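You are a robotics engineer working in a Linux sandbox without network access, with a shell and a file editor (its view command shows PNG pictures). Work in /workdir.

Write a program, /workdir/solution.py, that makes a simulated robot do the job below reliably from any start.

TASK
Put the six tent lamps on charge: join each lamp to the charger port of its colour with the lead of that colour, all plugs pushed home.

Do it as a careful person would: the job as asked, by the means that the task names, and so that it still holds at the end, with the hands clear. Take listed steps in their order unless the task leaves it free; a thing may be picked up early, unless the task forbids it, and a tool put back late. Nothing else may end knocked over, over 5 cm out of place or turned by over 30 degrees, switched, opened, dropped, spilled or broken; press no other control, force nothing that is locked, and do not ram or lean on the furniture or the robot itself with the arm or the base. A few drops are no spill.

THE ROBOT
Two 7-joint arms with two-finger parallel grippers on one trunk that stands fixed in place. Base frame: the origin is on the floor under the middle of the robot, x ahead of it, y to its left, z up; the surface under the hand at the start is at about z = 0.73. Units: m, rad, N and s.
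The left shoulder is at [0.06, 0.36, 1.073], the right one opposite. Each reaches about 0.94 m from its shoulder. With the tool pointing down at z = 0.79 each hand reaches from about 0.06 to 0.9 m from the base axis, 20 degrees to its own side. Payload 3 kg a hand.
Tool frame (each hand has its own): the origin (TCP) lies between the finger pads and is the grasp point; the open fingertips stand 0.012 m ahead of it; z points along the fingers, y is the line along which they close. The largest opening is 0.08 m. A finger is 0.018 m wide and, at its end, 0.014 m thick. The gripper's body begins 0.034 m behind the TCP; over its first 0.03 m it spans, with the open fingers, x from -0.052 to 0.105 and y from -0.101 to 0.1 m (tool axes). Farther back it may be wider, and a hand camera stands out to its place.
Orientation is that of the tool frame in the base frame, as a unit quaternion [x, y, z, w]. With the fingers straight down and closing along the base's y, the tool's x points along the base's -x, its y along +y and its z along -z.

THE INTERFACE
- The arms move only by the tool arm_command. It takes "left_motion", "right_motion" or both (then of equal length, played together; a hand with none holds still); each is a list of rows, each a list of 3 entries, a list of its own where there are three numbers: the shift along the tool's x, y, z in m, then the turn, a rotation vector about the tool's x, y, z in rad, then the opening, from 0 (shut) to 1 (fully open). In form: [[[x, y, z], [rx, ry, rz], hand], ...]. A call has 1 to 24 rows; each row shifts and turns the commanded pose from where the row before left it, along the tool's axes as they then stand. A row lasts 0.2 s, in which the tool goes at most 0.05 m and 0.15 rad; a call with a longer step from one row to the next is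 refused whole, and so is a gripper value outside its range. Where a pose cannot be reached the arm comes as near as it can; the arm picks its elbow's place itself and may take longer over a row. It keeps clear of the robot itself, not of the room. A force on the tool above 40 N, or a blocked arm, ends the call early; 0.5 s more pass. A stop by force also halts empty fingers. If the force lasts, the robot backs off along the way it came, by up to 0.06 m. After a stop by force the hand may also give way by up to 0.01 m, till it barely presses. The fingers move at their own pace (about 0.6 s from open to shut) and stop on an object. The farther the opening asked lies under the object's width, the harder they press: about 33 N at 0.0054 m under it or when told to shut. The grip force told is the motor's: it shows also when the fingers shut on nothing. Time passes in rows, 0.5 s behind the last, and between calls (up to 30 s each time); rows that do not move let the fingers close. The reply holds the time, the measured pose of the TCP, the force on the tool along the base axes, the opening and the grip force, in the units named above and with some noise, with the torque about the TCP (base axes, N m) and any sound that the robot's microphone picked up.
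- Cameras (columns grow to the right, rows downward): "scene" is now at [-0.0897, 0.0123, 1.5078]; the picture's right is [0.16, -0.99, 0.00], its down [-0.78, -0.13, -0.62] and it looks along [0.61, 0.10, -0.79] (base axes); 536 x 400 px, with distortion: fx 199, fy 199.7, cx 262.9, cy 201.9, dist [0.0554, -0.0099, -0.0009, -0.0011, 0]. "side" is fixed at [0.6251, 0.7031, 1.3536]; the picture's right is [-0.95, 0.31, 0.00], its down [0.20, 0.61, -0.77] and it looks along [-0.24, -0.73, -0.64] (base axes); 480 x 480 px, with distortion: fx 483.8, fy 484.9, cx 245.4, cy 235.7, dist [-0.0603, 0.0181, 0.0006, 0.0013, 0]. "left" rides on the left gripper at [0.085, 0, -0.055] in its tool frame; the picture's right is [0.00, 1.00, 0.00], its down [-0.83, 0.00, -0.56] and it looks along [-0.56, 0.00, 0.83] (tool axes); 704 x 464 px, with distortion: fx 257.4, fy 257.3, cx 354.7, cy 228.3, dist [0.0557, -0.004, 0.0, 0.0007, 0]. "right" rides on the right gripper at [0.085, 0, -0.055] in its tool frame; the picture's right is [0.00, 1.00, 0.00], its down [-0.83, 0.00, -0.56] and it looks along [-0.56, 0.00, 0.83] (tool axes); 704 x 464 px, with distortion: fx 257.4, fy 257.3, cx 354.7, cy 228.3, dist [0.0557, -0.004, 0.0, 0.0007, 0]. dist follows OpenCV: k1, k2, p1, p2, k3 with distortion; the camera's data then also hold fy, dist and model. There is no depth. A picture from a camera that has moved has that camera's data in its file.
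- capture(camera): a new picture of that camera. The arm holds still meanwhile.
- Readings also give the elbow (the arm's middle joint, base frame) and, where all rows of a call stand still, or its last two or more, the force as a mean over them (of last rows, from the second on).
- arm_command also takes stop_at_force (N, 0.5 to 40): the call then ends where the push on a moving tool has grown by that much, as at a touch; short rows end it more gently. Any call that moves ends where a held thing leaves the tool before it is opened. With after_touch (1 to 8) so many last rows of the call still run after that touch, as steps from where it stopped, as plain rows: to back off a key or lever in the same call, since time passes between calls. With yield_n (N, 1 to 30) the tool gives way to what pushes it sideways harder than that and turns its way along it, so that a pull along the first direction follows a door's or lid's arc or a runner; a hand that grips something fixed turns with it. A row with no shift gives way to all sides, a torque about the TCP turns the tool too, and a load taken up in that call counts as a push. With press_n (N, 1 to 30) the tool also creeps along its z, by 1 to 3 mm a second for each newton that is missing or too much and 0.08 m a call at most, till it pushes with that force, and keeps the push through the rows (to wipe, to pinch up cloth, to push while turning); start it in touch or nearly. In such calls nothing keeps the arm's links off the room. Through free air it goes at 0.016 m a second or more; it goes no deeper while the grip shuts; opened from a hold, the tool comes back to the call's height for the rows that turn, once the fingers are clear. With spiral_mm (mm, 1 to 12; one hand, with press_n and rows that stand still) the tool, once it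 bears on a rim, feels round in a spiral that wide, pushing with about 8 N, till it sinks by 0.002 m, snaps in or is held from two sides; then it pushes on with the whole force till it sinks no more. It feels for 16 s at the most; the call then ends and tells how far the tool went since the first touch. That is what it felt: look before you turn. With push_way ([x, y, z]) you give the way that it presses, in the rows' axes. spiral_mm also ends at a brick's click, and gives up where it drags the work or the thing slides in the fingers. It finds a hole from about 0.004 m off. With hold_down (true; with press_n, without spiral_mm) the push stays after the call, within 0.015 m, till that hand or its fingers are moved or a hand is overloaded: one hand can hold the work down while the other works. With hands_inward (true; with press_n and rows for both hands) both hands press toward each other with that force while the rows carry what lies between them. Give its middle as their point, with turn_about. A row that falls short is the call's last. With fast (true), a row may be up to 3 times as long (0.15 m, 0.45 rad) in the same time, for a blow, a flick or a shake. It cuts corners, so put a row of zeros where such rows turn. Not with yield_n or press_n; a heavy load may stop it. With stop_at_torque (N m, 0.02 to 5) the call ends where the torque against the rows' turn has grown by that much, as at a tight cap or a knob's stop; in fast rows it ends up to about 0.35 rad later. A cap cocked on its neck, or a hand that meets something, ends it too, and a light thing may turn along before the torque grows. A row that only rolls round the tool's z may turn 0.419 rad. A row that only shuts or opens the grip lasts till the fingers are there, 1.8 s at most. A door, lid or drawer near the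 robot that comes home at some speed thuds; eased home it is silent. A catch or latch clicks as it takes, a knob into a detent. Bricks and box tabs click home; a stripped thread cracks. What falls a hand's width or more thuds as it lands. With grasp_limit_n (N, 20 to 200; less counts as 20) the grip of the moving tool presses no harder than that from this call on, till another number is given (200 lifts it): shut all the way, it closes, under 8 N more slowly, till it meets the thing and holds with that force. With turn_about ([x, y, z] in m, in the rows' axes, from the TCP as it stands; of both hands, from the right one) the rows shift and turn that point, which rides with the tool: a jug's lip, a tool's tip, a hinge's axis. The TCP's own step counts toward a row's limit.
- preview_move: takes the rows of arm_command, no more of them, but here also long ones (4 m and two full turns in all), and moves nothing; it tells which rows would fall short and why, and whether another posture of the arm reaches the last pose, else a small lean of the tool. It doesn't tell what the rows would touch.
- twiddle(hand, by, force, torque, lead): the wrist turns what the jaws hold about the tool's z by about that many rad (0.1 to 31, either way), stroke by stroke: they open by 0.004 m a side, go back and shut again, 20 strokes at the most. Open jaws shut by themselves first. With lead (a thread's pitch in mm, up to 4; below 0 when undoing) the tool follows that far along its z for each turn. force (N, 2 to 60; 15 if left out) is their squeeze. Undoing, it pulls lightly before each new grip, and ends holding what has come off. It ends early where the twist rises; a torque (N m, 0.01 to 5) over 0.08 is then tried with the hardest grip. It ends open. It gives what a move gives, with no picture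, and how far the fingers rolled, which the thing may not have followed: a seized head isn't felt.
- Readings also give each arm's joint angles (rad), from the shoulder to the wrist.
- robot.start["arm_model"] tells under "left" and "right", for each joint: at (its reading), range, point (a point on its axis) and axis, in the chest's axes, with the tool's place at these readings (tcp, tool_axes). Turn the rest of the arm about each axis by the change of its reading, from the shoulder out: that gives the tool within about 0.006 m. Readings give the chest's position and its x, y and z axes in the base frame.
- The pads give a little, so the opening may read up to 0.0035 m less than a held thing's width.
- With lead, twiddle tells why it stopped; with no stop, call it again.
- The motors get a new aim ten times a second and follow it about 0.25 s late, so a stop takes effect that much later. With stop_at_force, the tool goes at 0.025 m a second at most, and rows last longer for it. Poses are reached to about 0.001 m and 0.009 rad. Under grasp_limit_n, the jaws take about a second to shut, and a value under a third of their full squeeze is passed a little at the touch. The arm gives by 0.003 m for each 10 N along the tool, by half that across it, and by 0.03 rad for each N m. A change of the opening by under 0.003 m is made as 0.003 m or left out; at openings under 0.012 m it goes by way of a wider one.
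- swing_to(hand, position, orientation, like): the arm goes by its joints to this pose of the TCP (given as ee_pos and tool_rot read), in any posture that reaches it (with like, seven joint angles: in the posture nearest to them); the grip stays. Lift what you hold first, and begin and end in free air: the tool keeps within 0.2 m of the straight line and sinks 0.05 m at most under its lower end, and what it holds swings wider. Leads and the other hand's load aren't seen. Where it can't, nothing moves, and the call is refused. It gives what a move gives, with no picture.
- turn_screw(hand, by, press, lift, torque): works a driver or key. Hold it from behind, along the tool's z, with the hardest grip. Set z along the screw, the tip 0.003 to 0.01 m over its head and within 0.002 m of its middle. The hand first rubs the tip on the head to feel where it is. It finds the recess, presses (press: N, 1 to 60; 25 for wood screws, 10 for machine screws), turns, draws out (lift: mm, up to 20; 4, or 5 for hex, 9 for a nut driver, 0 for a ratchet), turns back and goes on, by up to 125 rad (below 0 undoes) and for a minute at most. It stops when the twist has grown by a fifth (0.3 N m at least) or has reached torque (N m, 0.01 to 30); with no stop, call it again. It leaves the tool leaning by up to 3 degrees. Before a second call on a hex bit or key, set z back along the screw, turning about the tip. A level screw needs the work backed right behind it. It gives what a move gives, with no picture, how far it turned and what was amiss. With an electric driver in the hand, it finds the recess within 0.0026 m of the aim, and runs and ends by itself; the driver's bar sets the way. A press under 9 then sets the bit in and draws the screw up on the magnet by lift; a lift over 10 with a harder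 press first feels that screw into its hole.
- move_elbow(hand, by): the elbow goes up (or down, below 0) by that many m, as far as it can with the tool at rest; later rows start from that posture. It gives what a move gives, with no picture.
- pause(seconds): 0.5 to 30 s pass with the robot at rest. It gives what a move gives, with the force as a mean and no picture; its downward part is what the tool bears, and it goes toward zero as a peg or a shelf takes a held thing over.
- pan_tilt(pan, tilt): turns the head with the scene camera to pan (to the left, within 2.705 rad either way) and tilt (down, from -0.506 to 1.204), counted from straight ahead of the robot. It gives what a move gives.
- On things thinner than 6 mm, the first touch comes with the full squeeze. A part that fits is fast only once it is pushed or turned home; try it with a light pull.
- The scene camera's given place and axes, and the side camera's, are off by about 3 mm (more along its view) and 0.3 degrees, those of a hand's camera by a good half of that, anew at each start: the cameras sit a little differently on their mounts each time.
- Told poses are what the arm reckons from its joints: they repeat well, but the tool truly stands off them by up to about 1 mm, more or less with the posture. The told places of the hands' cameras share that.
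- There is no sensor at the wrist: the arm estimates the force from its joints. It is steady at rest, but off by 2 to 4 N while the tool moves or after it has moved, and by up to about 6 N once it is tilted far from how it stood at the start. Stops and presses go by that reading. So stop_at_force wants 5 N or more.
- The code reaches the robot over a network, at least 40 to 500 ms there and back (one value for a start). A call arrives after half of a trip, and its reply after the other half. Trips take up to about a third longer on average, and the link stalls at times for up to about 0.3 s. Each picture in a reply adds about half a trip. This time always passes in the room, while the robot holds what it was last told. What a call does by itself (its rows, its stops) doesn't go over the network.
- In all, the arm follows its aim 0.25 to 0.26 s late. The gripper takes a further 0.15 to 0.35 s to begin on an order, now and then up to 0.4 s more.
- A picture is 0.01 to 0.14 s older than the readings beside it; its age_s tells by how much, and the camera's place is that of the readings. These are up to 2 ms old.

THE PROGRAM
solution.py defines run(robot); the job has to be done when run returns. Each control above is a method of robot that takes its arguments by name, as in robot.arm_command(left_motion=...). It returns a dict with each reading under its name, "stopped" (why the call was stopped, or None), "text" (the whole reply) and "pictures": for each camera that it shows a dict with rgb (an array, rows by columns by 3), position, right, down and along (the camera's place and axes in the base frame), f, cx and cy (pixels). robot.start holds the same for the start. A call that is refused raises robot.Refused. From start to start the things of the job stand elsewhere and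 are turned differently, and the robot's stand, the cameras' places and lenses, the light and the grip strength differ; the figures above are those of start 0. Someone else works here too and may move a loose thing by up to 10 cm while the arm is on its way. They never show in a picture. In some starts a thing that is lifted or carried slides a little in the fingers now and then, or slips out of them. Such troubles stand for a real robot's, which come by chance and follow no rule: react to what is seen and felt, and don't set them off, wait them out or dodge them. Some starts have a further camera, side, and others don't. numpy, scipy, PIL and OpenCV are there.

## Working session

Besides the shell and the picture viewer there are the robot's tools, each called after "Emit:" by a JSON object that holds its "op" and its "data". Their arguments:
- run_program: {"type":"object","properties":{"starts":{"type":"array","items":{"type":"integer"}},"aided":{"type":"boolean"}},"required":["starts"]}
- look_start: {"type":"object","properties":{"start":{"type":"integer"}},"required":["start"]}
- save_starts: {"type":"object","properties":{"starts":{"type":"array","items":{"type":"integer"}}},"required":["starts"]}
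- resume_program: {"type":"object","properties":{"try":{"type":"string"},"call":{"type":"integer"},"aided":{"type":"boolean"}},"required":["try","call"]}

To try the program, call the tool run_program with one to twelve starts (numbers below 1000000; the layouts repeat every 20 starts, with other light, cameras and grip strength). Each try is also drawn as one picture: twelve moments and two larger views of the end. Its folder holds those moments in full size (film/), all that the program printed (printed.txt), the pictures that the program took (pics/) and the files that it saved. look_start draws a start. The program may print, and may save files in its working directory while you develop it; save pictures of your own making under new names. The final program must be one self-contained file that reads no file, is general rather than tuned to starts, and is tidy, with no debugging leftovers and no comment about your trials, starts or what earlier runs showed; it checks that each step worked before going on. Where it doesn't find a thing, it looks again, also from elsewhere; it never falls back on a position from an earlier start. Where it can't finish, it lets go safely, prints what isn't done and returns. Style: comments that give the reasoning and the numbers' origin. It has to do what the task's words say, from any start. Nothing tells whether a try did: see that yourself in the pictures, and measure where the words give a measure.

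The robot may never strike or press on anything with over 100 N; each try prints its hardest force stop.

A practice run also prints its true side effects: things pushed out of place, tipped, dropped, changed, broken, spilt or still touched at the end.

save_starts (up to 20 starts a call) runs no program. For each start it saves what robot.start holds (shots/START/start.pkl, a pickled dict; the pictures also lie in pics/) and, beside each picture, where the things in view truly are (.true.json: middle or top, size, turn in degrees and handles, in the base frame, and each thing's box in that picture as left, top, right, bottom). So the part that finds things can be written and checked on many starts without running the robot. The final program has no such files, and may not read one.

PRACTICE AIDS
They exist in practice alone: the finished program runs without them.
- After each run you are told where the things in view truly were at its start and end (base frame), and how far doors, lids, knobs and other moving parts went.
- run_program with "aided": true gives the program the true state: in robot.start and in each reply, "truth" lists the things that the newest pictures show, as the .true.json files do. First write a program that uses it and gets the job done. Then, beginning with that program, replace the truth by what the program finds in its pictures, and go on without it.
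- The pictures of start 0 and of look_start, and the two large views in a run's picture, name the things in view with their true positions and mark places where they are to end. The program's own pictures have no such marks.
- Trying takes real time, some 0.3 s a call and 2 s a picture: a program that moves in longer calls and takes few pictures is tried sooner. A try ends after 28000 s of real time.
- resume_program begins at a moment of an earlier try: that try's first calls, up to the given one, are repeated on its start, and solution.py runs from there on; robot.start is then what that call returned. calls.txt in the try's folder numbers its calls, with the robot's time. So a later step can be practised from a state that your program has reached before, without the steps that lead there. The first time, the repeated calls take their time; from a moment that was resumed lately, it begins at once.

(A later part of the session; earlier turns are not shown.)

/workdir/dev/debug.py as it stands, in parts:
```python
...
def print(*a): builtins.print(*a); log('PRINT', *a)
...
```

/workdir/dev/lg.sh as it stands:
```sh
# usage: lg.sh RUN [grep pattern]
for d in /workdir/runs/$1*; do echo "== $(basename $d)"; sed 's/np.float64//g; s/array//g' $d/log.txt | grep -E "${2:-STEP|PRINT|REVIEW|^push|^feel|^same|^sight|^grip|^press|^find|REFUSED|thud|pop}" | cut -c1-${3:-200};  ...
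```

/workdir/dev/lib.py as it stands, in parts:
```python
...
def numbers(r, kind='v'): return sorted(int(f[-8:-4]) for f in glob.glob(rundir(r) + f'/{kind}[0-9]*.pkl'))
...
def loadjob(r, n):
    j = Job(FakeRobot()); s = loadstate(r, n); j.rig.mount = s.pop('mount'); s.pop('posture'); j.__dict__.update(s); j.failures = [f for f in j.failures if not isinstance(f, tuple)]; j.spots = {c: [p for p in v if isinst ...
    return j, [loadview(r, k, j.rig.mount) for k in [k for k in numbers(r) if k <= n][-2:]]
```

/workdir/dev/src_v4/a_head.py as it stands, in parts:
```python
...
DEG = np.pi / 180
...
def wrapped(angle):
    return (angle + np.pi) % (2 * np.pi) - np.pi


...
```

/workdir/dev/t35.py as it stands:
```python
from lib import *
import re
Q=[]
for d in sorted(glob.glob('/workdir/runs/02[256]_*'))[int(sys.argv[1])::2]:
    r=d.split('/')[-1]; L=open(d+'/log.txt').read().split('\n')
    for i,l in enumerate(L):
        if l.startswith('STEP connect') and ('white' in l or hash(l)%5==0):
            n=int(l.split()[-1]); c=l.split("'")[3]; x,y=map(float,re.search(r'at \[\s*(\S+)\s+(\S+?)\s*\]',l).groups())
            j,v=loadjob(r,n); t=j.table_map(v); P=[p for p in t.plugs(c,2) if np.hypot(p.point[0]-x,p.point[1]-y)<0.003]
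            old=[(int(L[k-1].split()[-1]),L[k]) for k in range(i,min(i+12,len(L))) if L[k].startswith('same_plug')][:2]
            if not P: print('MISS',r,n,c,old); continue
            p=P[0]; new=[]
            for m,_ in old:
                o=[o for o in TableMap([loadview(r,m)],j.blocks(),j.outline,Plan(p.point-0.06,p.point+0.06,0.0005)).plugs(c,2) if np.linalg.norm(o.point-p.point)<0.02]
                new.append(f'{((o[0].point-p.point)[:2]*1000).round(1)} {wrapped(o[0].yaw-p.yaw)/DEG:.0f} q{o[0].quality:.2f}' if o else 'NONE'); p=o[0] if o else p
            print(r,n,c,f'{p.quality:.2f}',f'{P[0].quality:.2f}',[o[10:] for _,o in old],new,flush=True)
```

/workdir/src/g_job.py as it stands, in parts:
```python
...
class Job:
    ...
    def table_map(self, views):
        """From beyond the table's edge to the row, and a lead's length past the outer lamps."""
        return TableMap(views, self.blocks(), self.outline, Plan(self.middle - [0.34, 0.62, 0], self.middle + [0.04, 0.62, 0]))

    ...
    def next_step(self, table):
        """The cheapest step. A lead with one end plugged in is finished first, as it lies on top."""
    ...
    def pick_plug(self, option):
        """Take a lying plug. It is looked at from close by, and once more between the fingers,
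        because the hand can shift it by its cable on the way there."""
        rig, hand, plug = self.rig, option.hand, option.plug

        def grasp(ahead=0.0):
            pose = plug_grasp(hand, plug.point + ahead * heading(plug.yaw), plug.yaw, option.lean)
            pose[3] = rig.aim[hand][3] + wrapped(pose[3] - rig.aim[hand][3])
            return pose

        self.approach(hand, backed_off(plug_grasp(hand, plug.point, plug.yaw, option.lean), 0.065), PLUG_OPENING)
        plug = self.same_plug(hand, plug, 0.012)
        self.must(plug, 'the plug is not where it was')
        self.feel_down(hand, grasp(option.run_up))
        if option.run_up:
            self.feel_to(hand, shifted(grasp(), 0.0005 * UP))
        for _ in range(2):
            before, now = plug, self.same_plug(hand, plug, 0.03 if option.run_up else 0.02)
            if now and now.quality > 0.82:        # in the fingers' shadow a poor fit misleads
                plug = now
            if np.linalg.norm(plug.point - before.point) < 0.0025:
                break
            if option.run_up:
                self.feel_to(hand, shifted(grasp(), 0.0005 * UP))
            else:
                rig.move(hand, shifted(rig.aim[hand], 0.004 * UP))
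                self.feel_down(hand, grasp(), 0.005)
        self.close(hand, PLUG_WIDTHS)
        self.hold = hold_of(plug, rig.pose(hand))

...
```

```bash
cd /workdir && pkill -f t35.py; python3 - <<'E'
def sub(f, a, b, n=1):
    s=open(f).read(); assert s.count(a)==n, (f,a,s.count(a)); open(f,'w').write(s.replace(a,b))
g='src/g_job.py'
sub(g,'''            if now and now.quality > 0.82:        # in the fingers' shadow a poor fit misleads
''','''            # In the fingers' shadow a poor fit misleads, but by no more than 4 mm.
            if now and (now.quality > 0.82 or np.linalg.norm(now.point - plug.point) > 0.005):
''')
E
cd dev; cat > t36.py <<'E'
from lib import *
import time
for r,n in [('026_start59',262),('026_start55',332),('026_start55',417),('026_start56',187),('026_start56',342),('026_start50',330),('026_start44',199),('026_start44',346),('026_start57',262),('026_start46',204),('026_start54',261),('026_start54',12),('026_start51',12),('026_start52',45),('026_start55',43),('025_start53',389),('025_start59',266)]:
    n=min(numbers(r,'s'),key=lambda k:abs(k-n)); j,v=loadjob(r,n); t=j.table_map(v); t0=time.time(); o=j.next_step(t); t0=time.time()-t0
    print(r,n,'->',o.step.__name__,o.hand,o.key,round(o.cost,2),(o.at-j.middle)[:2].round(3),round(t0,1),*([round(wrapped(o.way)/DEG),o.far] if hasattr(o,'far') else [getattr(o,'run_up','')]))
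E
python3 t36.py; cd ..; bash dev/build.sh "MAX_SETBACKS = 9"
```

```text
026_start59 262 -> connect left ('port', 'yellow') 1.21 [-0.207  0.298] 4.1 0.042
026_start55 332 -> connect left ('port', 'blue') 0.45 [-0.184  0.044] 5.0 0
026_start55 417 -> connect left ('port', 'blue') 1.2 [-0.185 -0.003] 1.1 0.042
026_start56 187 -> rake right ('port', 'red') 2.28 [-0.093 -0.063] 8.2 178 0.1
026_start56 342 -> connect right ('port', 'orange') 1.56 [-0.191 -0.108] 2.0 0.042
026_start50 330 -> connect left ('port', 'yellow') 2.25 [-0.171  0.383] 2.0 0.042
026_start44 199 -> connect left ('port', 'yellow') 3.61 [-0.212  0.107] 5.1 0.042
026_start44 346 -> connect left ('port', 'white') 1.46 [-0.182  0.084] 1.1 0.042
026_start57 262 -> connect right ('port', 'orange') 7.18 [-0.196  0.013] 4.8 0.042
026_start46 204 -> connect right ('port', 'green') 4.2 [-0.245 -0.117] 6.4 0.042
026_start54 261 -> move_lead left ('port', 'blue') 6.13 [-0.083  0.359] 4.4 
026_start54 12 -> connect left ('port', 'green') 0.96 [-0.253 -0.038] 10.2 0
026_start51 12 -> connect left ('port', 'white') 0.64 [-0.155  0.037] 9.3 0
026_start52 45 -> connect right ('lamp', 'orange') 1.25 [-0.253  0.029] 0.6 0.042
026_start55 43 -> connect right ('lamp', 'orange') 1.23 [-0.196  0.037] 0.7 0
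025_start53 389 -> connect left ('port', 'white') 1.83 [-0.165  0.58 ] 0.9 0.042
025_start59 266 -> connect left ('port', 'yellow') 1.21 [-0.186  0.321] 3.2 0.042
```

```bash
cd /workdir; ls; wc -l src/*.py solution.py; tail -5 solution.py
```

```text
dev
pics
runs
shots
solution.py
src
start0
    51 src/a_head.py
    91 src/b_view.py
   119 src/c_holes.py
   212 src/d_table.py
   181 src/e_rig.py
    62 src/f_grasps.py
   648 src/g_job.py
  1457 solution.py
  2821 total
_run = run
def run(robot):
    try: _run(Spy(robot))
    except _Abort: print('aborted')
MAX_SETBACKS = 9
```

Emit:
{"op": "run_program", "data": {"starts": [60,64,65,66,70,73,75,76,77,78,79,82]}}

```text
start 60: the program ran to its end; ended at 807 s after 392 calls; force stops 0; side effects: none; picture: runs/027_start60/film.png
truly, at the start (base frame, m): red lead middle [0.539, -0.05, 0.733]; red plug middle [0.534, 0.084, 0.736], turned 53.0 degrees; red plug middle [0.568, 0.082, 0.736], turned 122.0 degrees; yellow lead middle [0.377, 0.317, 0.733]; yellow plug middle [0.39, 0.184, 0.736], turned 154.0 degrees; yellow plug middle [0.423, 0.191, 0.736], turned 155.0 degrees; green lead middle [0.388, -0.038, 0.733]; green plug middle [0.385, 0.096, 0.736], turned 76.0 degrees; green plug middle [0.418, 0.093, 0.736], turned 104.0 degrees; blue lead middle [0.559, 0.311, 0.733]; blue plug middle [0.544, 0.179, 0.736], turned 22.0 degrees; blue plug middle [0.572, 0.178, 0.736], turned 9.0 degrees; orange lead middle [0.501, -0.172, 0.733]; orange plug middle [0.474, -0.04, 0.736], turned 105.0 degrees; orange plug middle [0.508, -0.038, 0.737], turned -84.0 degrees; white lead middle [0.508, 0.312, 0.733]
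truly, at the end (base frame, m): red lead middle [0.677, 0.299, 0.843]; red plug middle [0.634, 0.148, 0.814], turned 1.0 degrees; red plug middle [0.63, 0.412, 0.838], turned 90.0 degrees; yellow lead middle [0.693, 0.201, 0.829]; yellow plug middle [0.631, 0.076, 0.814], turned -179.0 degrees; yellow plug middle [0.63, 0.34, 0.838], turned 0.0 degrees; green lead middle [0.691, 0.231, 0.815]; green plug middle [0.635, 0.184, 0.814], turned 1.0 degrees; green plug middle [0.63, 0.268, 0.838], turned -179.0 degrees; blue lead middle [0.688, 0.004, 0.852]; blue plug middle [0.633, 0.112, 0.814], turned -180.0 degrees; blue plug middle [0.63, -0.068, 0.838], turned 0.0 degrees; orange lead middle [0.693, -0.053, 0.809]; orange plug middle [0.629, 0.004, 0.814], turned 0.0 degrees; orange plug middle [0.629, -0.139, 0.838], turned -179.0 degrees; white lead middle [0.674, -0.098, 0.839]
All six lamps are on charge.

start 64: the program ran to its end; ended at 724 s after 393 calls; force stops 0; side effects: none; picture: runs/027_start64/film.png
truly, at the start (base frame, m): red lead middle [0.56, -0.073, 0.733]; red plug middle [0.539, 0.059, 0.736], turned 121.0 degrees; red plug middle [0.573, 0.06, 0.736], turned 58.0 degrees; yellow lead middle [0.423, 0.387, 0.735]; yellow plug middle [0.389, 0.263, 0.736], turned -15.0 degrees; yellow plug middle [0.423, 0.249, 0.736], turned -72.0 degrees; green lead middle [0.389, -0.057, 0.733]; green plug middle [0.384, 0.077, 0.736], turned 76.0 degrees; green plug middle [0.418, 0.074, 0.736], turned 104.0 degrees; blue lead middle [0.526, 0.288, 0.733]; blue plug middle [0.54, 0.155, 0.736], turned 105.0 degrees; blue plug middle [0.573, 0.163, 0.736], turned 96.0 degrees; orange lead middle [0.485, -0.093, 0.733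]; orange plug middle [0.462, 0.039, 0.736], turned 100.0 degrees; orange plug middle [0.496, 0.041, 0.736], turned 138.0 degrees; white lead middle [0.45, 0.353, 0.733]
truly, at the end (base frame, m): red lead middle [0.667, 0.298, 0.849]; red plug middle [0.63, 0.154, 0.814], turned 1.0 degrees; red plug middle [0.63, 0.412, 0.838], turned 180.0 degrees; yellow lead middle [0.678, 0.219, 0.84]; yellow plug middle [0.63, 0.34, 0.838], turned 90.0 degrees; yellow plug middle [0.63, 0.082, 0.814], turned 180.0 degrees; green lead middle [0.691, 0.241, 0.815]; green plug middle [0.63, 0.19, 0.814], turned 0.0 degrees; green plug middle [0.63, 0.268, 0.838], turned 180.0 degrees; blue lead middle [0.682, 0.0, 0.852]; blue plug middle [0.63, 0.118, 0.814], turned 180.0 degrees; blue plug middle [0.63, -0.068, 0.838], turned 1.0 degrees; orange lead middle [0.677, -0.084, 0.81]; orange plug middle [0.63, 0.01, 0.814], turned -1.0 degrees; orange plug middle [0.63, -0.14, 0.838], turned -179.0 degrees; white lead middle [0.655, -0.102, 0.837]
All six lamps are on charge.

start 65: the program ran to its end; ended at 937 s after 526 calls; force stops 0; side effects: none; picture: runs/027_start65/film.png
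truly, at the start (base frame, m): red lead middle [0.543, -0.24, 0.733]; red plug middle [0.528, -0.107, 0.736], turned 118.0 degrees; red plug middle [0.562, -0.108, 0.736], turned 55.0 degrees; yellow lead middle [0.45, 0.16, 0.735]; yellow plug middle [0.394, 0.066, 0.736], turned -167.0 degrees; yellow plug middle [0.415, 0.015, 0.736], turned -48.0 degrees; green lead middle [0.367, -0.269, 0.732]; green plug middle [0.38, -0.135, 0.736], turned 4.0 degrees; green plug middle [0.413, -0.143, 0.736], turned -13.0 degrees; blue lead middle [0.536, 0.147, 0.733]; blue plug middle [0.528, 0.013, 0.736], turned -69.0 degrees; blue plug middle [0.562, 0.014, 0.736], turned 92.0 degrees; orange lead middle [0.467, -0.204, 0.733]; orange plug middle [0.433, -0.074, 0.736], turned 104.0 degrees; orange plug middle [0.467, -0.07, 0.736], turned 142.0 degrees; white lead middle [0.474, 0.143, 0.734]
truly, at the end (base frame, m): red lead middle [0.672, 0.146, 0.835]; red plug middle [0.628, 0.009, 0.814], turned 1.0 degrees; red plug middle [0.63, 0.261, 0.838], turned -180.0 degrees; yellow lead middle [0.667, 0.074, 0.827]; yellow plug middle [0.626, -0.064, 0.814], turned -180.0 degrees; yellow plug middle [0.63, 0.19, 0.838], turned 89.0 degrees; green lead middle [0.689, 0.092, 0.808]; green plug middle [0.63, 0.117, 0.838], turned 180.0 degrees; green plug middle [0.629, 0.044, 0.814], turned 0.0 degrees; blue lead middle [0.659, -0.154, 0.838]; blue plug middle [0.627, -0.028, 0.814], turned 180.0 degrees; blue plug middle [0.63, -0.218, 0.838], turned 0.0 degrees; orange lead middle [0.698, -0.209, 0.819]; orange plug middle [0.624, -0.136, 0.814], turned 1.0 degrees; orange plug middle [0.63, -0.29, 0.838], turned 180.0 degrees; white lead middle [0.698, -0.228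, 0.851]
yellow lead: something is under the fingers
white lead: the port was not felt
All six lamps are on charge.

start 66: the program ran to its end; ended at 838 s after 491 calls; force stops 1, the hardest at 40 N; side effects: none; picture: runs/027_start66/film.png
truly, at the start (base frame, m): red lead middle [0.641, -0.142, 0.733]; red plug middle [0.64, -0.009, 0.736], turned 115.0 degrees; red plug middle [0.672, -0.012, 0.736], turned 156.0 degrees; yellow lead middle [0.507, 0.137, 0.733]; yellow plug middle [0.486, 0.004, 0.736], turned 78.0 degrees; yellow plug middle [0.52, 0.003, 0.736], turned 119.0 degrees; green lead middle [0.565, -0.276, 0.733]; green plug middle [0.503, -0.155, 0.736], turned 111.0 degrees; green plug middle [0.536, -0.147, 0.736], turned -50.0 degrees; blue lead middle [0.62, 0.221, 0.733]; blue plug middle [0.636, 0.088, 0.736], turned -96.0 degrees; blue plug middle [0.669, 0.095, 0.736], turned 102.0 degrees; orange lead middle [0.598, -0.209, 0.734]; orange plug middle [0.565, -0.081, 0.736], turned -16.0 degrees; orange plug middle [0.598, -0.074, 0.736], turned -42.0 degrees; white lead middle [0.538, 0.145, 0.743]
truly, at the end (base frame, m): red lead middle [0.749, 0.208, 0.857]; red plug middle [0.731, 0.054, 0.814], turned 0.0 degrees; red plug middle [0.73, 0.312, 0.838], turned 179.0 degrees; yellow lead middle [0.763, 0.108, 0.85]; yellow plug middle [0.73, 0.24, 0.838], turned 0.0 degrees; yellow plug middle [0.73, -0.018, 0.814], turned -180.0 degrees; green lead middle [0.786, 0.13, 0.817]; green plug middle [0.73, 0.09, 0.814], turned 0.0 degrees; green plug middle [0.73, 0.168, 0.838], turned -180.0 degrees; blue lead middle [0.785, -0.09, 0.853]; blue plug middle [0.73, 0.018, 0.814], turned -180.0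 degrees; blue plug middle [0.729, -0.168, 0.838], turned 1.0 degrees; orange lead middle [0.808, -0.151, 0.844]; orange plug middle [0.73, -0.09, 0.814], turned 0.0 degrees; orange plug middle [0.729, -0.24, 0.838], turned -90.0 degrees; white lead middle [0.784, -0.176, 0.821]
red lead: the rake was held up
red lead: the rake was held up
red lead: the rake was held up
All six lamps are on charge.

start 70: the program ran to its end; ended at 772 s after 403 calls; force stops 0; side effects: none; picture: runs/027_start70/film.png
truly, at the start (base frame, m): red lead middle [0.496, -0.142, 0.733]; red plug middle [0.479, -0.009, 0.736], turned -111.0 degrees; red plug middle [0.513, -0.009, 0.736], turned -64.0 degrees; yellow lead middle [0.3, 0.304, 0.732]; yellow plug middle [0.336, 0.176, 0.736], turned 103.0 degrees; yellow plug middle [0.366, 0.187, 0.736], turned -76.0 degrees; green lead middle [0.354, -0.161, 0.733]; green plug middle [0.333, -0.028, 0.736], turned 83.0 degrees; green plug middle [0.367, -0.027, 0.736], turned 111.0 degrees; blue lead middle [0.496, 0.242, 0.733]; blue plug middle [0.479, 0.109, 0.736], turned -93.0 degrees; blue plug middle [0.513, 0.109, 0.736], turned -80.0 degrees; orange lead middle [0.435, -0.099, 0.733]; orange plug middle [0.414, 0.034, 0.736], turned 99.0 degrees; orange plug middle [0.448, 0.035, 0.736], turned 137.0 degrees; white lead middle [0.348, 0.226, 0.734]
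truly, at the end (base frame, m): red lead middle [0.621, 0.245, 0.84]; red plug middle [0.578, 0.112, 0.814], turned 0.0 degrees; red plug middle [0.58, 0.362, 0.838], turned -180.0 degrees; yellow lead middle [0.639, 0.152, 0.839]; yellow plug middle [0.574, 0.04, 0.814], turned 88.0 degrees; yellow plug middle [0.579, 0.29, 0.838], turned -180.0 degrees; green lead middle [0.627, 0.182, 0.811]; green plug middle [0.581, 0.148, 0.814], turned 0.0 degrees; green plug middle [0.58, 0.218, 0.838], turned -180.0 degrees; blue lead middle [0.64, -0.015, 0.852]; blue plug middle [0.576, 0.076, 0.814], turned -180.0 degrees; blue plug middle [0.58, -0.118, 0.838], turned 1.0 degrees; orange lead middle [0.644, -0.108, 0.815]; orange plug middle [0.569, -0.032, 0.814], turned 0.0 degrees; orange plug middle [0.58, -0.19, 0.838], turned -179.0 degrees; white lead middle [0.623, -0.141, 0.824]
All six lamps are on charge.

start 73: the program ran to its end; ended at 774 s after 420 calls; force stops 0; side effects: none; picture: runs/027_start73/film.png
truly, at the start (base frame, m): red lead middle [0.534, -0.111, 0.733]; red plug middle [0.528, 0.023, 0.736], turned 114.0 degrees; red plug middle [0.562, 0.02, 0.736], turned 51.0 degrees; yellow lead middle [0.475, 0.315, 0.735]; yellow plug middle [0.396, 0.207, 0.736], turned 144.0 degrees; yellow plug middle [0.426, 0.19, 0.737], turned -120.0 degrees; green lead middle [0.394, -0.034, 0.733]; green plug middle [0.391, 0.1, 0.736], turned 75.0 degrees; green plug middle [0.425, 0.096, 0.736], turned 103.0 degrees; blue lead middle [0.541, 0.29, 0.733]; blue plug middle [0.53, 0.157, 0.736], turned -47.0 degrees; blue plug middle [0.564, 0.158, 0.736], turned 90.0 degrees; orange lead middle [0.476, -0.099, 0.733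]; orange plug middle [0.45, 0.033, 0.736], turned 101.0 degrees; orange plug middle [0.484, 0.035, 0.736], turned 139.0 degrees; white lead middle [0.479, 0.292, 0.734]
truly, at the end (base frame, m): red lead middle [0.66, 0.299, 0.849]; red plug middle [0.63, 0.154, 0.814], turned 0.0 degrees; red plug middle [0.63, 0.412, 0.838], turned -180.0 degrees; yellow lead middle [0.676, 0.219, 0.837]; yellow plug middle [0.63, 0.082, 0.814], turned -180.0 degrees; yellow plug middle [0.63, 0.34, 0.838], turned -1.0 degrees; green lead middle [0.69, 0.236, 0.815]; green plug middle [0.63, 0.19, 0.814], turned 2.0 degrees; green plug middle [0.63, 0.268, 0.839], turned 180.0 degrees; blue lead middle [0.693, 0.04, 0.829]; blue plug middle [0.63, 0.118, 0.814], turned -180.0 degrees; blue plug middle [0.63, -0.069, 0.838], turned -1.0 degrees; orange lead middle [0.699, -0.062, 0.816]; orange plug middle [0.63, 0.01, 0.814], turned 0.0 degrees; orange plug middle [0.63, -0.14, 0.838], turned 179.0 degrees; white lead middle [0.673, -0.104, 0.842]
All six lamps are on charge.

start 75: the program ran to its end; ended at 701 s after 387 calls; force stops 0; side effects: none; picture: runs/027_start75/film.png
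truly, at the start (base frame, m): red lead middle [0.517, -0.168, 0.733]; red plug middle [0.485, -0.043, 0.736], turned 158.0 degrees; red plug middle [0.517, -0.032, 0.736], turned 84.0 degrees; yellow lead middle [0.331, 0.209, 0.733]; yellow plug middle [0.342, 0.075, 0.736], turned 119.0 degrees; yellow plug middle [0.375, 0.083, 0.736], turned 150.0 degrees; green lead middle [0.372, -0.305, 0.733]; green plug middle [0.363, -0.171, 0.736], turned 78.0 degrees; green plug middle [0.397, -0.173, 0.736], turned 106.0 degrees; blue lead middle [0.488, 0.181, 0.733]; blue plug middle [0.478, 0.047, 0.736], turned 108.0 degrees; blue plug middle [0.512, 0.049, 0.736], turned 74.0 degrees; orange lead middle [0.447, -0.153, 0.733]; orange plug middle [0.397, -0.028, 0.736], turned 112.0 degrees; orange plug middle [0.429, -0.02, 0.736], turned 150.0 degrees; white lead middle [0.417, 0.181, 0.733]
truly, at the end (base frame, m): red lead middle [0.549, 0.216, 0.833]; red plug middle [0.58, 0.054, 0.814], turned 0.0 degrees; red plug middle [0.58, 0.312, 0.838], turned 180.0 degrees; yellow lead middle [0.619, 0.129, 0.836]; yellow plug middle [0.58, -0.018, 0.814], turned 180.0 degrees; yellow plug middle [0.58, 0.24, 0.838], turned -1.0 degrees; green lead middle [0.641, 0.145, 0.81]; green plug middle [0.58, 0.168, 0.838], turned -180.0 degrees; green plug middle [0.58, 0.09, 0.814], turned 0.0 degrees; blue lead middle [0.621, -0.106, 0.843]; blue plug middle [0.58, 0.018, 0.814], turned 180.0 degrees; blue plug middle [0.58, -0.168, 0.838], turned 0.0 degrees; orange lead middle [0.644, -0.164, 0.808]; orange plug middle [0.58, -0.09, 0.814], turned 0.0 degrees; orange plug middle [0.58, -0.24, 0.838], turned 180.0 degrees; white lead middle [0.618, -0.162, 0.836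]
All six lamps are on charge.

start 76: the program ran to its end; ended at 861 s after 424 calls; force stops 0; side effects: none; picture: runs/027_start76/film.png
truly, at the start (base frame, m): red lead middle [0.605, -0.196, 0.733]; red plug middle [0.591, -0.065, 0.736], turned 119.0 degrees; red plug middle [0.625, -0.062, 0.736], turned 78.0 degrees; yellow lead middle [0.473, 0.09, 0.733]; yellow plug middle [0.429, -0.037, 0.736], turned 79.0 degrees; yellow plug middle [0.462, -0.044, 0.736], turned 126.0 degrees; green lead middle [0.485, -0.24, 0.733]; green plug middle [0.432, -0.116, 0.736], turned 96.0 degrees; green plug middle [0.465, -0.107, 0.736], turned 125.0 degrees; blue lead middle [0.592, 0.165, 0.733]; blue plug middle [0.586, 0.03, 0.736], turned 109.0 degrees; blue plug middle [0.62, 0.033, 0.736], turned 75.0 degrees; orange lead middle [0.539, -0.318, 0.734]; orange plug middle [0.514, -0.205, 0.736], turned -61.0 degrees; orange plug middle [0.543, -0.188, 0.736], turned 65.0 degrees; white lead middle [0.538, 0.135, 0.733]
truly, at the end (base frame, m): red lead middle [0.705, 0.161, 0.853]; red plug middle [0.688, -0.004, 0.814], turned -2.0 degrees; red plug middle [0.68, 0.262, 0.838], turned -180.0 degrees; yellow lead middle [0.747, 0.048, 0.837]; yellow plug middle [0.688, -0.077, 0.814], turned -180.0 degrees; yellow plug middle [0.68, 0.19, 0.838], turned 0.0 degrees; green lead middle [0.742, 0.087, 0.817]; green plug middle [0.689, 0.031, 0.814], turned 1.0 degrees; green plug middle [0.679, 0.118, 0.838], turned 179.0 degrees; blue lead middle [0.737, -0.151, 0.853]; blue plug middle [0.688, -0.041, 0.814], turned -179.0 degrees; blue plug middle [0.68, -0.218, 0.838], turned 1.0 degrees; orange lead middle [0.678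, -0.197, 0.837]; orange plug middle [0.68, -0.29, 0.838], turned 180.0 degrees; orange plug middle [0.686, -0.149, 0.814], turned 0.0 degrees; white lead middle [0.735, -0.229, 0.824]
All six lamps are on charge.

start 77: the program ran to its end; ended at 771 s after 390 calls; force stops 0; side effects: none; picture: runs/027_start77/film.png
truly, at the start (base frame, m): red lead middle [0.527, -0.004, 0.734]; red plug middle [0.533, 0.132, 0.736], turned -101.0 degrees; red plug middle [0.564, 0.121, 0.736], turned -171.0 degrees; yellow lead middle [0.427, 0.364, 0.733]; yellow plug middle [0.396, 0.234, 0.736], turned -63.0 degrees; yellow plug middle [0.429, 0.229, 0.736], turned 88.0 degrees; green lead middle [0.437, -0.096, 0.733]; green plug middle [0.384, 0.027, 0.736], turned 98.0 degrees; green plug middle [0.416, 0.037, 0.736], turned 125.0 degrees; blue lead middle [0.567, 0.343, 0.733]; blue plug middle [0.536, 0.218, 0.736], turned 37.0 degrees; blue plug middle [0.568, 0.206, 0.736], turned 78.0 degrees; orange lead middle [0.504, -0.002, 0.733]; orange plug middle [0.445, 0.122, 0.736], turned 58.0 degrees; orange plug middle [0.474, 0.123, 0.736], turned 109.0 degrees; white lead middle [0.481, 0.342, 0.733]
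truly, at the end (base frame, m): red lead middle [0.669, 0.355, 0.84]; red plug middle [0.63, 0.204, 0.814], turned 0.0 degrees; red plug middle [0.63, 0.462, 0.838], turned 180.0 degrees; yellow lead middle [0.688, 0.255, 0.821]; yellow plug middle [0.63, 0.132, 0.814], turned 180.0 degrees; yellow plug middle [0.63, 0.389, 0.838], turned -1.0 degrees; green lead middle [0.696, 0.287, 0.808]; green plug middle [0.63, 0.318, 0.838], turned -179.0 degrees; green plug middle [0.63, 0.24, 0.814], turned 0.0 degrees; blue lead middle [0.646, 0.033, 0.828]; blue plug middle [0.63, 0.168, 0.814], turned 180.0 degrees; blue plug middle [0.63, -0.018, 0.838], turned 0.0 degrees; orange lead middle [0.695, 0.006, 0.822]; orange plug middle [0.63, 0.06, 0.814], turned 0.0 degrees; orange plug middle [0.631, -0.09, 0.838], turned -179.0 degrees; white lead middle [0.647, -0.073, 0.848]
All six lamps are on charge.

start 78: the program ran to its end; ended at 866 s after 386 calls; force stops 0; side effects: none; picture: runs/027_start78/film.png
truly, at the start (base frame, m): red lead middle [0.539, -0.136, 0.733]; red plug middle [0.534, 0.0, 0.736], turned 138.0 degrees; red plug middle [0.565, -0.008, 0.736], turned -160.0 degrees; yellow lead middle [0.39, 0.35, 0.733]; yellow plug middle [0.408, 0.217, 0.736], turned 106.0 degrees; yellow plug middle [0.44, 0.226, 0.736], turned 152.0 degrees; green lead middle [0.479, -0.151, 0.734]; green plug middle [0.402, -0.041, 0.737], turned -64.0 degrees; green plug middle [0.432, -0.025, 0.736], turned -45.0 degrees; blue lead middle [0.526, 0.277, 0.733]; blue plug middle [0.532, 0.142, 0.736], turned 114.0 degrees; blue plug middle [0.565, 0.148, 0.736], turned 80.0 degrees; orange lead middle [0.461, -0.052, 0.733];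 orange plug middle [0.468, 0.082, 0.736], turned -18.0 degrees; orange plug middle [0.501, 0.076, 0.736], turned -5.0 degrees; white lead middle [0.471, 0.283, 0.733]
truly, at the end (base frame, m): red lead middle [0.681, 0.293, 0.852]; red plug middle [0.631, 0.412, 0.838], turned -180.0 degrees; red plug middle [0.63, 0.154, 0.814], turned 0.0 degrees; yellow lead middle [0.687, 0.202, 0.823]; yellow plug middle [0.63, 0.082, 0.814], turned -180.0 degrees; yellow plug middle [0.63, 0.34, 0.838], turned 0.0 degrees; green lead middle [0.692, 0.247, 0.813]; green plug middle [0.63, 0.19, 0.814], turned 0.0 degrees; green plug middle [0.631, 0.268, 0.838], turned -180.0 degrees; blue lead middle [0.685, 0.01, 0.855]; blue plug middle [0.63, 0.118, 0.814], turned 180.0 degrees; blue plug middle [0.63, -0.067, 0.838], turned 1.0 degrees; orange lead middle [0.699, -0.053, 0.825]; orange plug middle [0.63, 0.01, 0.814], turned 180.0 degrees; orange plug middle [0.63, -0.14, 0.838], turned -89.0 degrees; white lead middle [0.666, -0.103, 0.817]
All six lamps are on charge.

start 79: the program ran to its end; ended at 861 s after 426 calls; force stops 0; side effects: none; picture: runs/027_start79/film.png
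truly, at the start (base frame, m): red lead middle [0.561, -0.089, 0.733]; red plug middle [0.543, 0.043, 0.736], turned -115.0 degrees; red plug middle [0.577, 0.044, 0.736], turned 91.0 degrees; yellow lead middle [0.454, 0.302, 0.733]; yellow plug middle [0.397, 0.187, 0.736], turned 163.0 degrees; yellow plug middle [0.427, 0.167, 0.736], turned 159.0 degrees; green lead middle [0.479, -0.178, 0.734]; green plug middle [0.396, -0.072, 0.736], turned -56.0 degrees; green plug middle [0.424, -0.057, 0.737], turned -61.0 degrees; blue lead middle [0.528, 0.29, 0.733]; blue plug middle [0.528, 0.156, 0.736], turned 6.0 degrees; blue plug middle [0.563, 0.16, 0.736], turned 42.0 degrees; orange lead middle [0.451, -0.083, 0.733]; orange plug middle [0.463, 0.049, 0.736], turned -114.0 degrees; orange plug middle [0.496, 0.044, 0.736], turned 77.0 degrees; white lead middle [0.486, 0.294, 0.736]
truly, at the end (base frame, m): red lead middle [0.673, 0.3, 0.841]; red plug middle [0.63, 0.154, 0.814], turned 0.0 degrees; red plug middle [0.63, 0.412, 0.838], turned 179.0 degrees; yellow lead middle [0.685, 0.22, 0.827]; yellow plug middle [0.63, 0.082, 0.814], turned 180.0 degrees; yellow plug middle [0.631, 0.34, 0.838], turned 2.0 degrees; green lead middle [0.687, 0.233, 0.816]; green plug middle [0.63, 0.19, 0.814], turned 1.0 degrees; green plug middle [0.63, 0.268, 0.838], turned 180.0 degrees; blue lead middle [0.678, -0.002, 0.846]; blue plug middle [0.63, 0.118, 0.814], turned -179.0 degrees; blue plug middle [0.63, -0.067, 0.838], turned 0.0 degrees; orange lead middle [0.698, -0.062, 0.814]; orange plug middle [0.63, 0.01, 0.814], turned 0.0 degrees; orange plug middle [0.63, -0.139, 0.838], turned 179.0 degrees; white lead middle [0.691, -0.084, 0.822]
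yellow lead: the port was not felt
All six lamps are on charge.

start 82: the program ran to its end; ended at 882 s after 411 calls; force stops 0; side effects: none; picture: runs/027_start82/film.png
truly, at the start (base frame, m): red lead middle [0.708, -0.139, 0.733]; red plug middle [0.681, -0.008, 0.736], turned 123.0 degrees; red plug middle [0.715, -0.005, 0.736], turned 60.0 degrees; yellow lead middle [0.57, 0.23, 0.733]; yellow plug middle [0.55, 0.098, 0.736], turned -124.0 degrees; yellow plug middle [0.584, 0.097, 0.736], turned 91.0 degrees; green lead middle [0.578, -0.18, 0.734]; green plug middle [0.532, -0.053, 0.736], turned 101.0 degrees; green plug middle [0.564, -0.048, 0.736], turned 76.0 degrees; blue lead middle [0.696, 0.242, 0.733]; blue plug middle [0.679, 0.109, 0.736], turned -93.0 degrees; blue plug middle [0.713, 0.109, 0.736], turned -80.0 degrees; orange lead middle [0.558, -0.198, 0.733]; orange plug middle [0.622, -0.081, 0.737], turned -119.0 degrees; orange plug middle [0.65, -0.1, 0.736], turned 27.0 degrees; white lead middle [0.586, 0.292, 0.734]
truly, at the end (base frame, m): red lead middle [0.841, 0.218, 0.831]; red plug middle [0.78, 0.361, 0.838], turned 180.0 degrees; red plug middle [0.775, 0.096, 0.814], turned 0.0 degrees; yellow lead middle [0.841, 0.153, 0.83]; yellow plug middle [0.777, 0.024, 0.814], turned 180.0 degrees; yellow plug middle [0.78, 0.29, 0.838], turned 0.0 degrees; green lead middle [0.858, 0.166, 0.827]; green plug middle [0.775, 0.132, 0.814], turned 1.0 degrees; green plug middle [0.78, 0.218, 0.838], turned -89.0 degrees; blue lead middle [0.836, -0.048, 0.851]; blue plug middle [0.776, 0.06, 0.814], turned -179.0 degrees; blue plug middle [0.78, -0.118, 0.838], turned 0.0 degrees; orange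 lead middle [0.852, -0.107, 0.843]; orange plug middle [0.778, -0.047, 0.814], turned 0.0 degrees; orange plug middle [0.779, -0.19, 0.838], turned -179.0 degrees; white lead middle [0.812, -0.165, 0.821]
All six lamps are on charge.
```

```bash
cd /workdir; bash dev/lg.sh 027 "STEP (rake|move|lay|press)|SLIDE|PRINT|REVIEW|^push False|^sight.*False|thud" 130
```

```text
== 027_start60
STEP rake left ('port', 'red') cost 1.92 at [0.528 0.023] buried 0 1.00 lean 0 way 177 0.08 call 188
STEP rake left ('port', 'blue') cost 3.25 at [0.547 0.232] buried 0 1.00 lean 0 way -180 0.1 call 319
PRINT All six lamps are on charge.
== 027_start64
STEP rake left ('port', 'red') cost 1.86 at [ 0.54  -0.004] buried 0 1.00 lean 0 way -180 0.1 call 128
STEP connect left ('port', 'yellow') cost 3.65 at [0.419 0.206] buried 1 0.65 lean 45 SLIDE call 200
STEP rake left ('port', 'blue') cost 2.11 at [0.527 0.208] buried 0 1.00 lean 0 way -169 0.08 call 320
PRINT All six lamps are on charge.
== 027_start65
sight_hole ('port', 'green') False [0. 0. 0.] calls 2
STEP rake right ('port', 'red') cost 2.64 at [ 0.527 -0.164] buried 0 1.00 lean 0 way -180 0.08 call 141
STEP lay_again left ('port', 'yellow') cost 4.5 at [ 0.626 -0.064] buried 1 0.00 lean 0 call 245
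STEP lay_again left ('port', 'yellow') cost 6.0 at [ 0.626 -0.064] buried 1 0.72 lean 0 call 277
STEP connect left ('lamp', 'yellow') cost 1.65 at [0.409 0.121] buried 0 1.00 lean 45 SLIDE call 309
PRINT yellow lead: something is under the fingers
STEP connect left ('port', 'white') cost 1.52 at [0.353 0.002] buried 0 1.00 lean 45 SLIDE call 354
PRINT white lead: the port was not felt
push False depth 3.8
STEP rake right ('port', 'blue') cost 2.47 at [0.527 0.056] buried 0 1.00 lean 0 way -180 0.08 call 454
PRINT All six lamps are on charge.
== 027_start66
push False depth 4.8
STEP lay_again right ('port', 'yellow') cost 4.62 at [ 0.73  -0.018] buried 0 1.00 lean 0 call 119
STEP rake left ('port', 'blue') cost 2.97 at [0.627 0.132] buried 0 1.00 lean 0 way -168 0.1 call 176
STEP connect right ('port', 'green') cost 4.18 at [ 0.485 -0.116] buried 1 0.60 lean 45 SLIDE call 250
STEP rake right ('port', 'red') cost 2.59 at [ 0.629 -0.056] buried 0 1.00 lean 0 way 170 0.08 call 371
PRINT red lead: the rake was held up
STEP rake right ('port', 'red') cost 2.54 at [ 0.614 -0.068] buried 0 1.00 lean 0 way 168 0.06 call 387
PRINT red lead: the rake was held up
STEP rake right ('port', 'red') cost 2.46 at [ 0.596 -0.074] buried 0 1.00 lean 0 way 172 0.04 call 403
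PRINT red lead: the rake was held up
push False depth 5.6
PRINT All six lamps are on charge.
== 027_start70
STEP rake left ('port', 'red') cost 3.14 at [ 0.478 -0.069] buried 0 1.00 lean 0 way -180 0.1 call 127
STEP connect left ('port', 'yellow') cost 2.05 at [0.392 0.429] buried 0 1.00 lean 45 SLIDE call 260
push False depth 6.6
STEP rake left ('port', 'blue') cost 2.57 at [0.478 0.151] buried 0 1.00 lean 0 way -180 0.08 call 330
PRINT All six lamps are on charge.
== 027_start73
STEP connect left ('lamp', 'green') cost 0.87 at [0.395 0.053] buried 0 1.00 lean 45 SLIDE call 44
STEP connect right ('port', 'orange') cost 1.17 at [0.461 0.076] buried 0 1.00 lean 45 SLIDE call 71
STEP rake right ('port', 'red') cost 1.77 at [ 0.524 -0.024] buried 0 1.00 lean 0 way 176 0.08 call 131
STEP rake left ('port', 'blue') cost 2.51 at [0.529 0.215] buried 0 1.00 lean 0 way -179 0.08 call 262
STEP move_lead left ('port', 'white') cost 4.68 at [0.452 0.544] buried 0 1.00 lean 0 call 334
push False depth 5.3
PRINT All six lamps are on charge.
== 027_start75
STEP rake right ('port', 'blue') cost 2.05 at [0.475 0.095] buried 0 1.00 lean 0 way -180 0.08 call 244
STEP rake right ('port', 'red') cost 2.3 at [ 0.5   -0.104] buried 0 1.00 lean 0 way -179 0.1 call 316
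PRINT All six lamps are on charge.
== 027_start76
STEP rake right ('port', 'red') cost 2.27 at [ 0.594 -0.119] buried 0 1.00 lean 0 way 178 0.1 call 186
STEP rake left ('port', 'blue') cost 2.78 at [0.581 0.078] buried 0 1.00 lean 0 way -175 0.1 call 199
STEP move_lead right ('port', 'orange') cost 5.69 at [ 0.514 -0.414] buried 0 1.00 lean 0 call 272
push False depth 4.6
push False depth 4.7
PRINT All six lamps are on charge.
== 027_start77
STEP rake left ('port', 'blue') cost 2.77 at [0.551 0.272] buried 0 0.64 lean 0 way 173 0.1 call 186
STEP connect right ('port', 'orange') cost 7.23 at [0.435 0.162] buried 3 0.39 lean 45 SLIDE call 257
STEP rake right ('port', 'red') cost 1.76 at [0.507 0.008] buried 0 1.00 lean 0 way 177 0.06 call 318
PRINT All six lamps are on charge.
== 027_start78
STEP rake left ('port', 'blue') cost 2.08 at [0.523 0.188] buried 0 1.00 lean 0 way -172 0.08 call 132
PRINT All six lamps are on charge.
== 027_start79
STEP connect right ('port', 'green') cost 1.72 at [ 0.373 -0.037] buried 0 1.00 lean 45 SLIDE call 12
STEP connect left ('lamp', 'green') cost 1.06 at [0.412 0.042] buried 0 1.00 lean 35 SLIDE call 44
STEP connect right ('port', 'orange') cost 1.54 at [0.489 0.089] buried 0 1.00 lean 45 SLIDE call 72
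STEP rake left ('port', 'red') cost 2.45 at [ 0.545 -0.018] buried 0 1.00 lean 0 way -179 0.1 call 132
STEP connect left ('port', 'yellow') cost 1.18 at [0.422 0.424] buried 0 1.00 lean 45 SLIDE call 262
PRINT yellow lead: the port was not felt
STEP rake left ('port', 'blue') cost 2.25 at [0.481 0.425] buried 0 1.00 lean 0 way -154 0.06 call 353
PRINT All six lamps are on charge.
== 027_start82
push False depth 5.4
STEP rake left ('port', 'blue') cost 3.94 at [0.678 0.168] buried 0 1.00 lean 0 way -180 0.08 call 139
STEP move_lead right ('port', 'red') cost 5.93 at [ 0.703 -0.237] buried 0 1.00 lean 0 call 213
STEP connect right ('port', 'orange') cost 6.08 at [ 0.647 -0.046] buried 1 0.64 lean 45 SLIDE call 290
STEP connect left ('port', 'green') cost 2.48 at [ 0.518 -0.016] buried 0 1.00 lean 35 SLIDE call 351
PRINT All six lamps are on charge.
```

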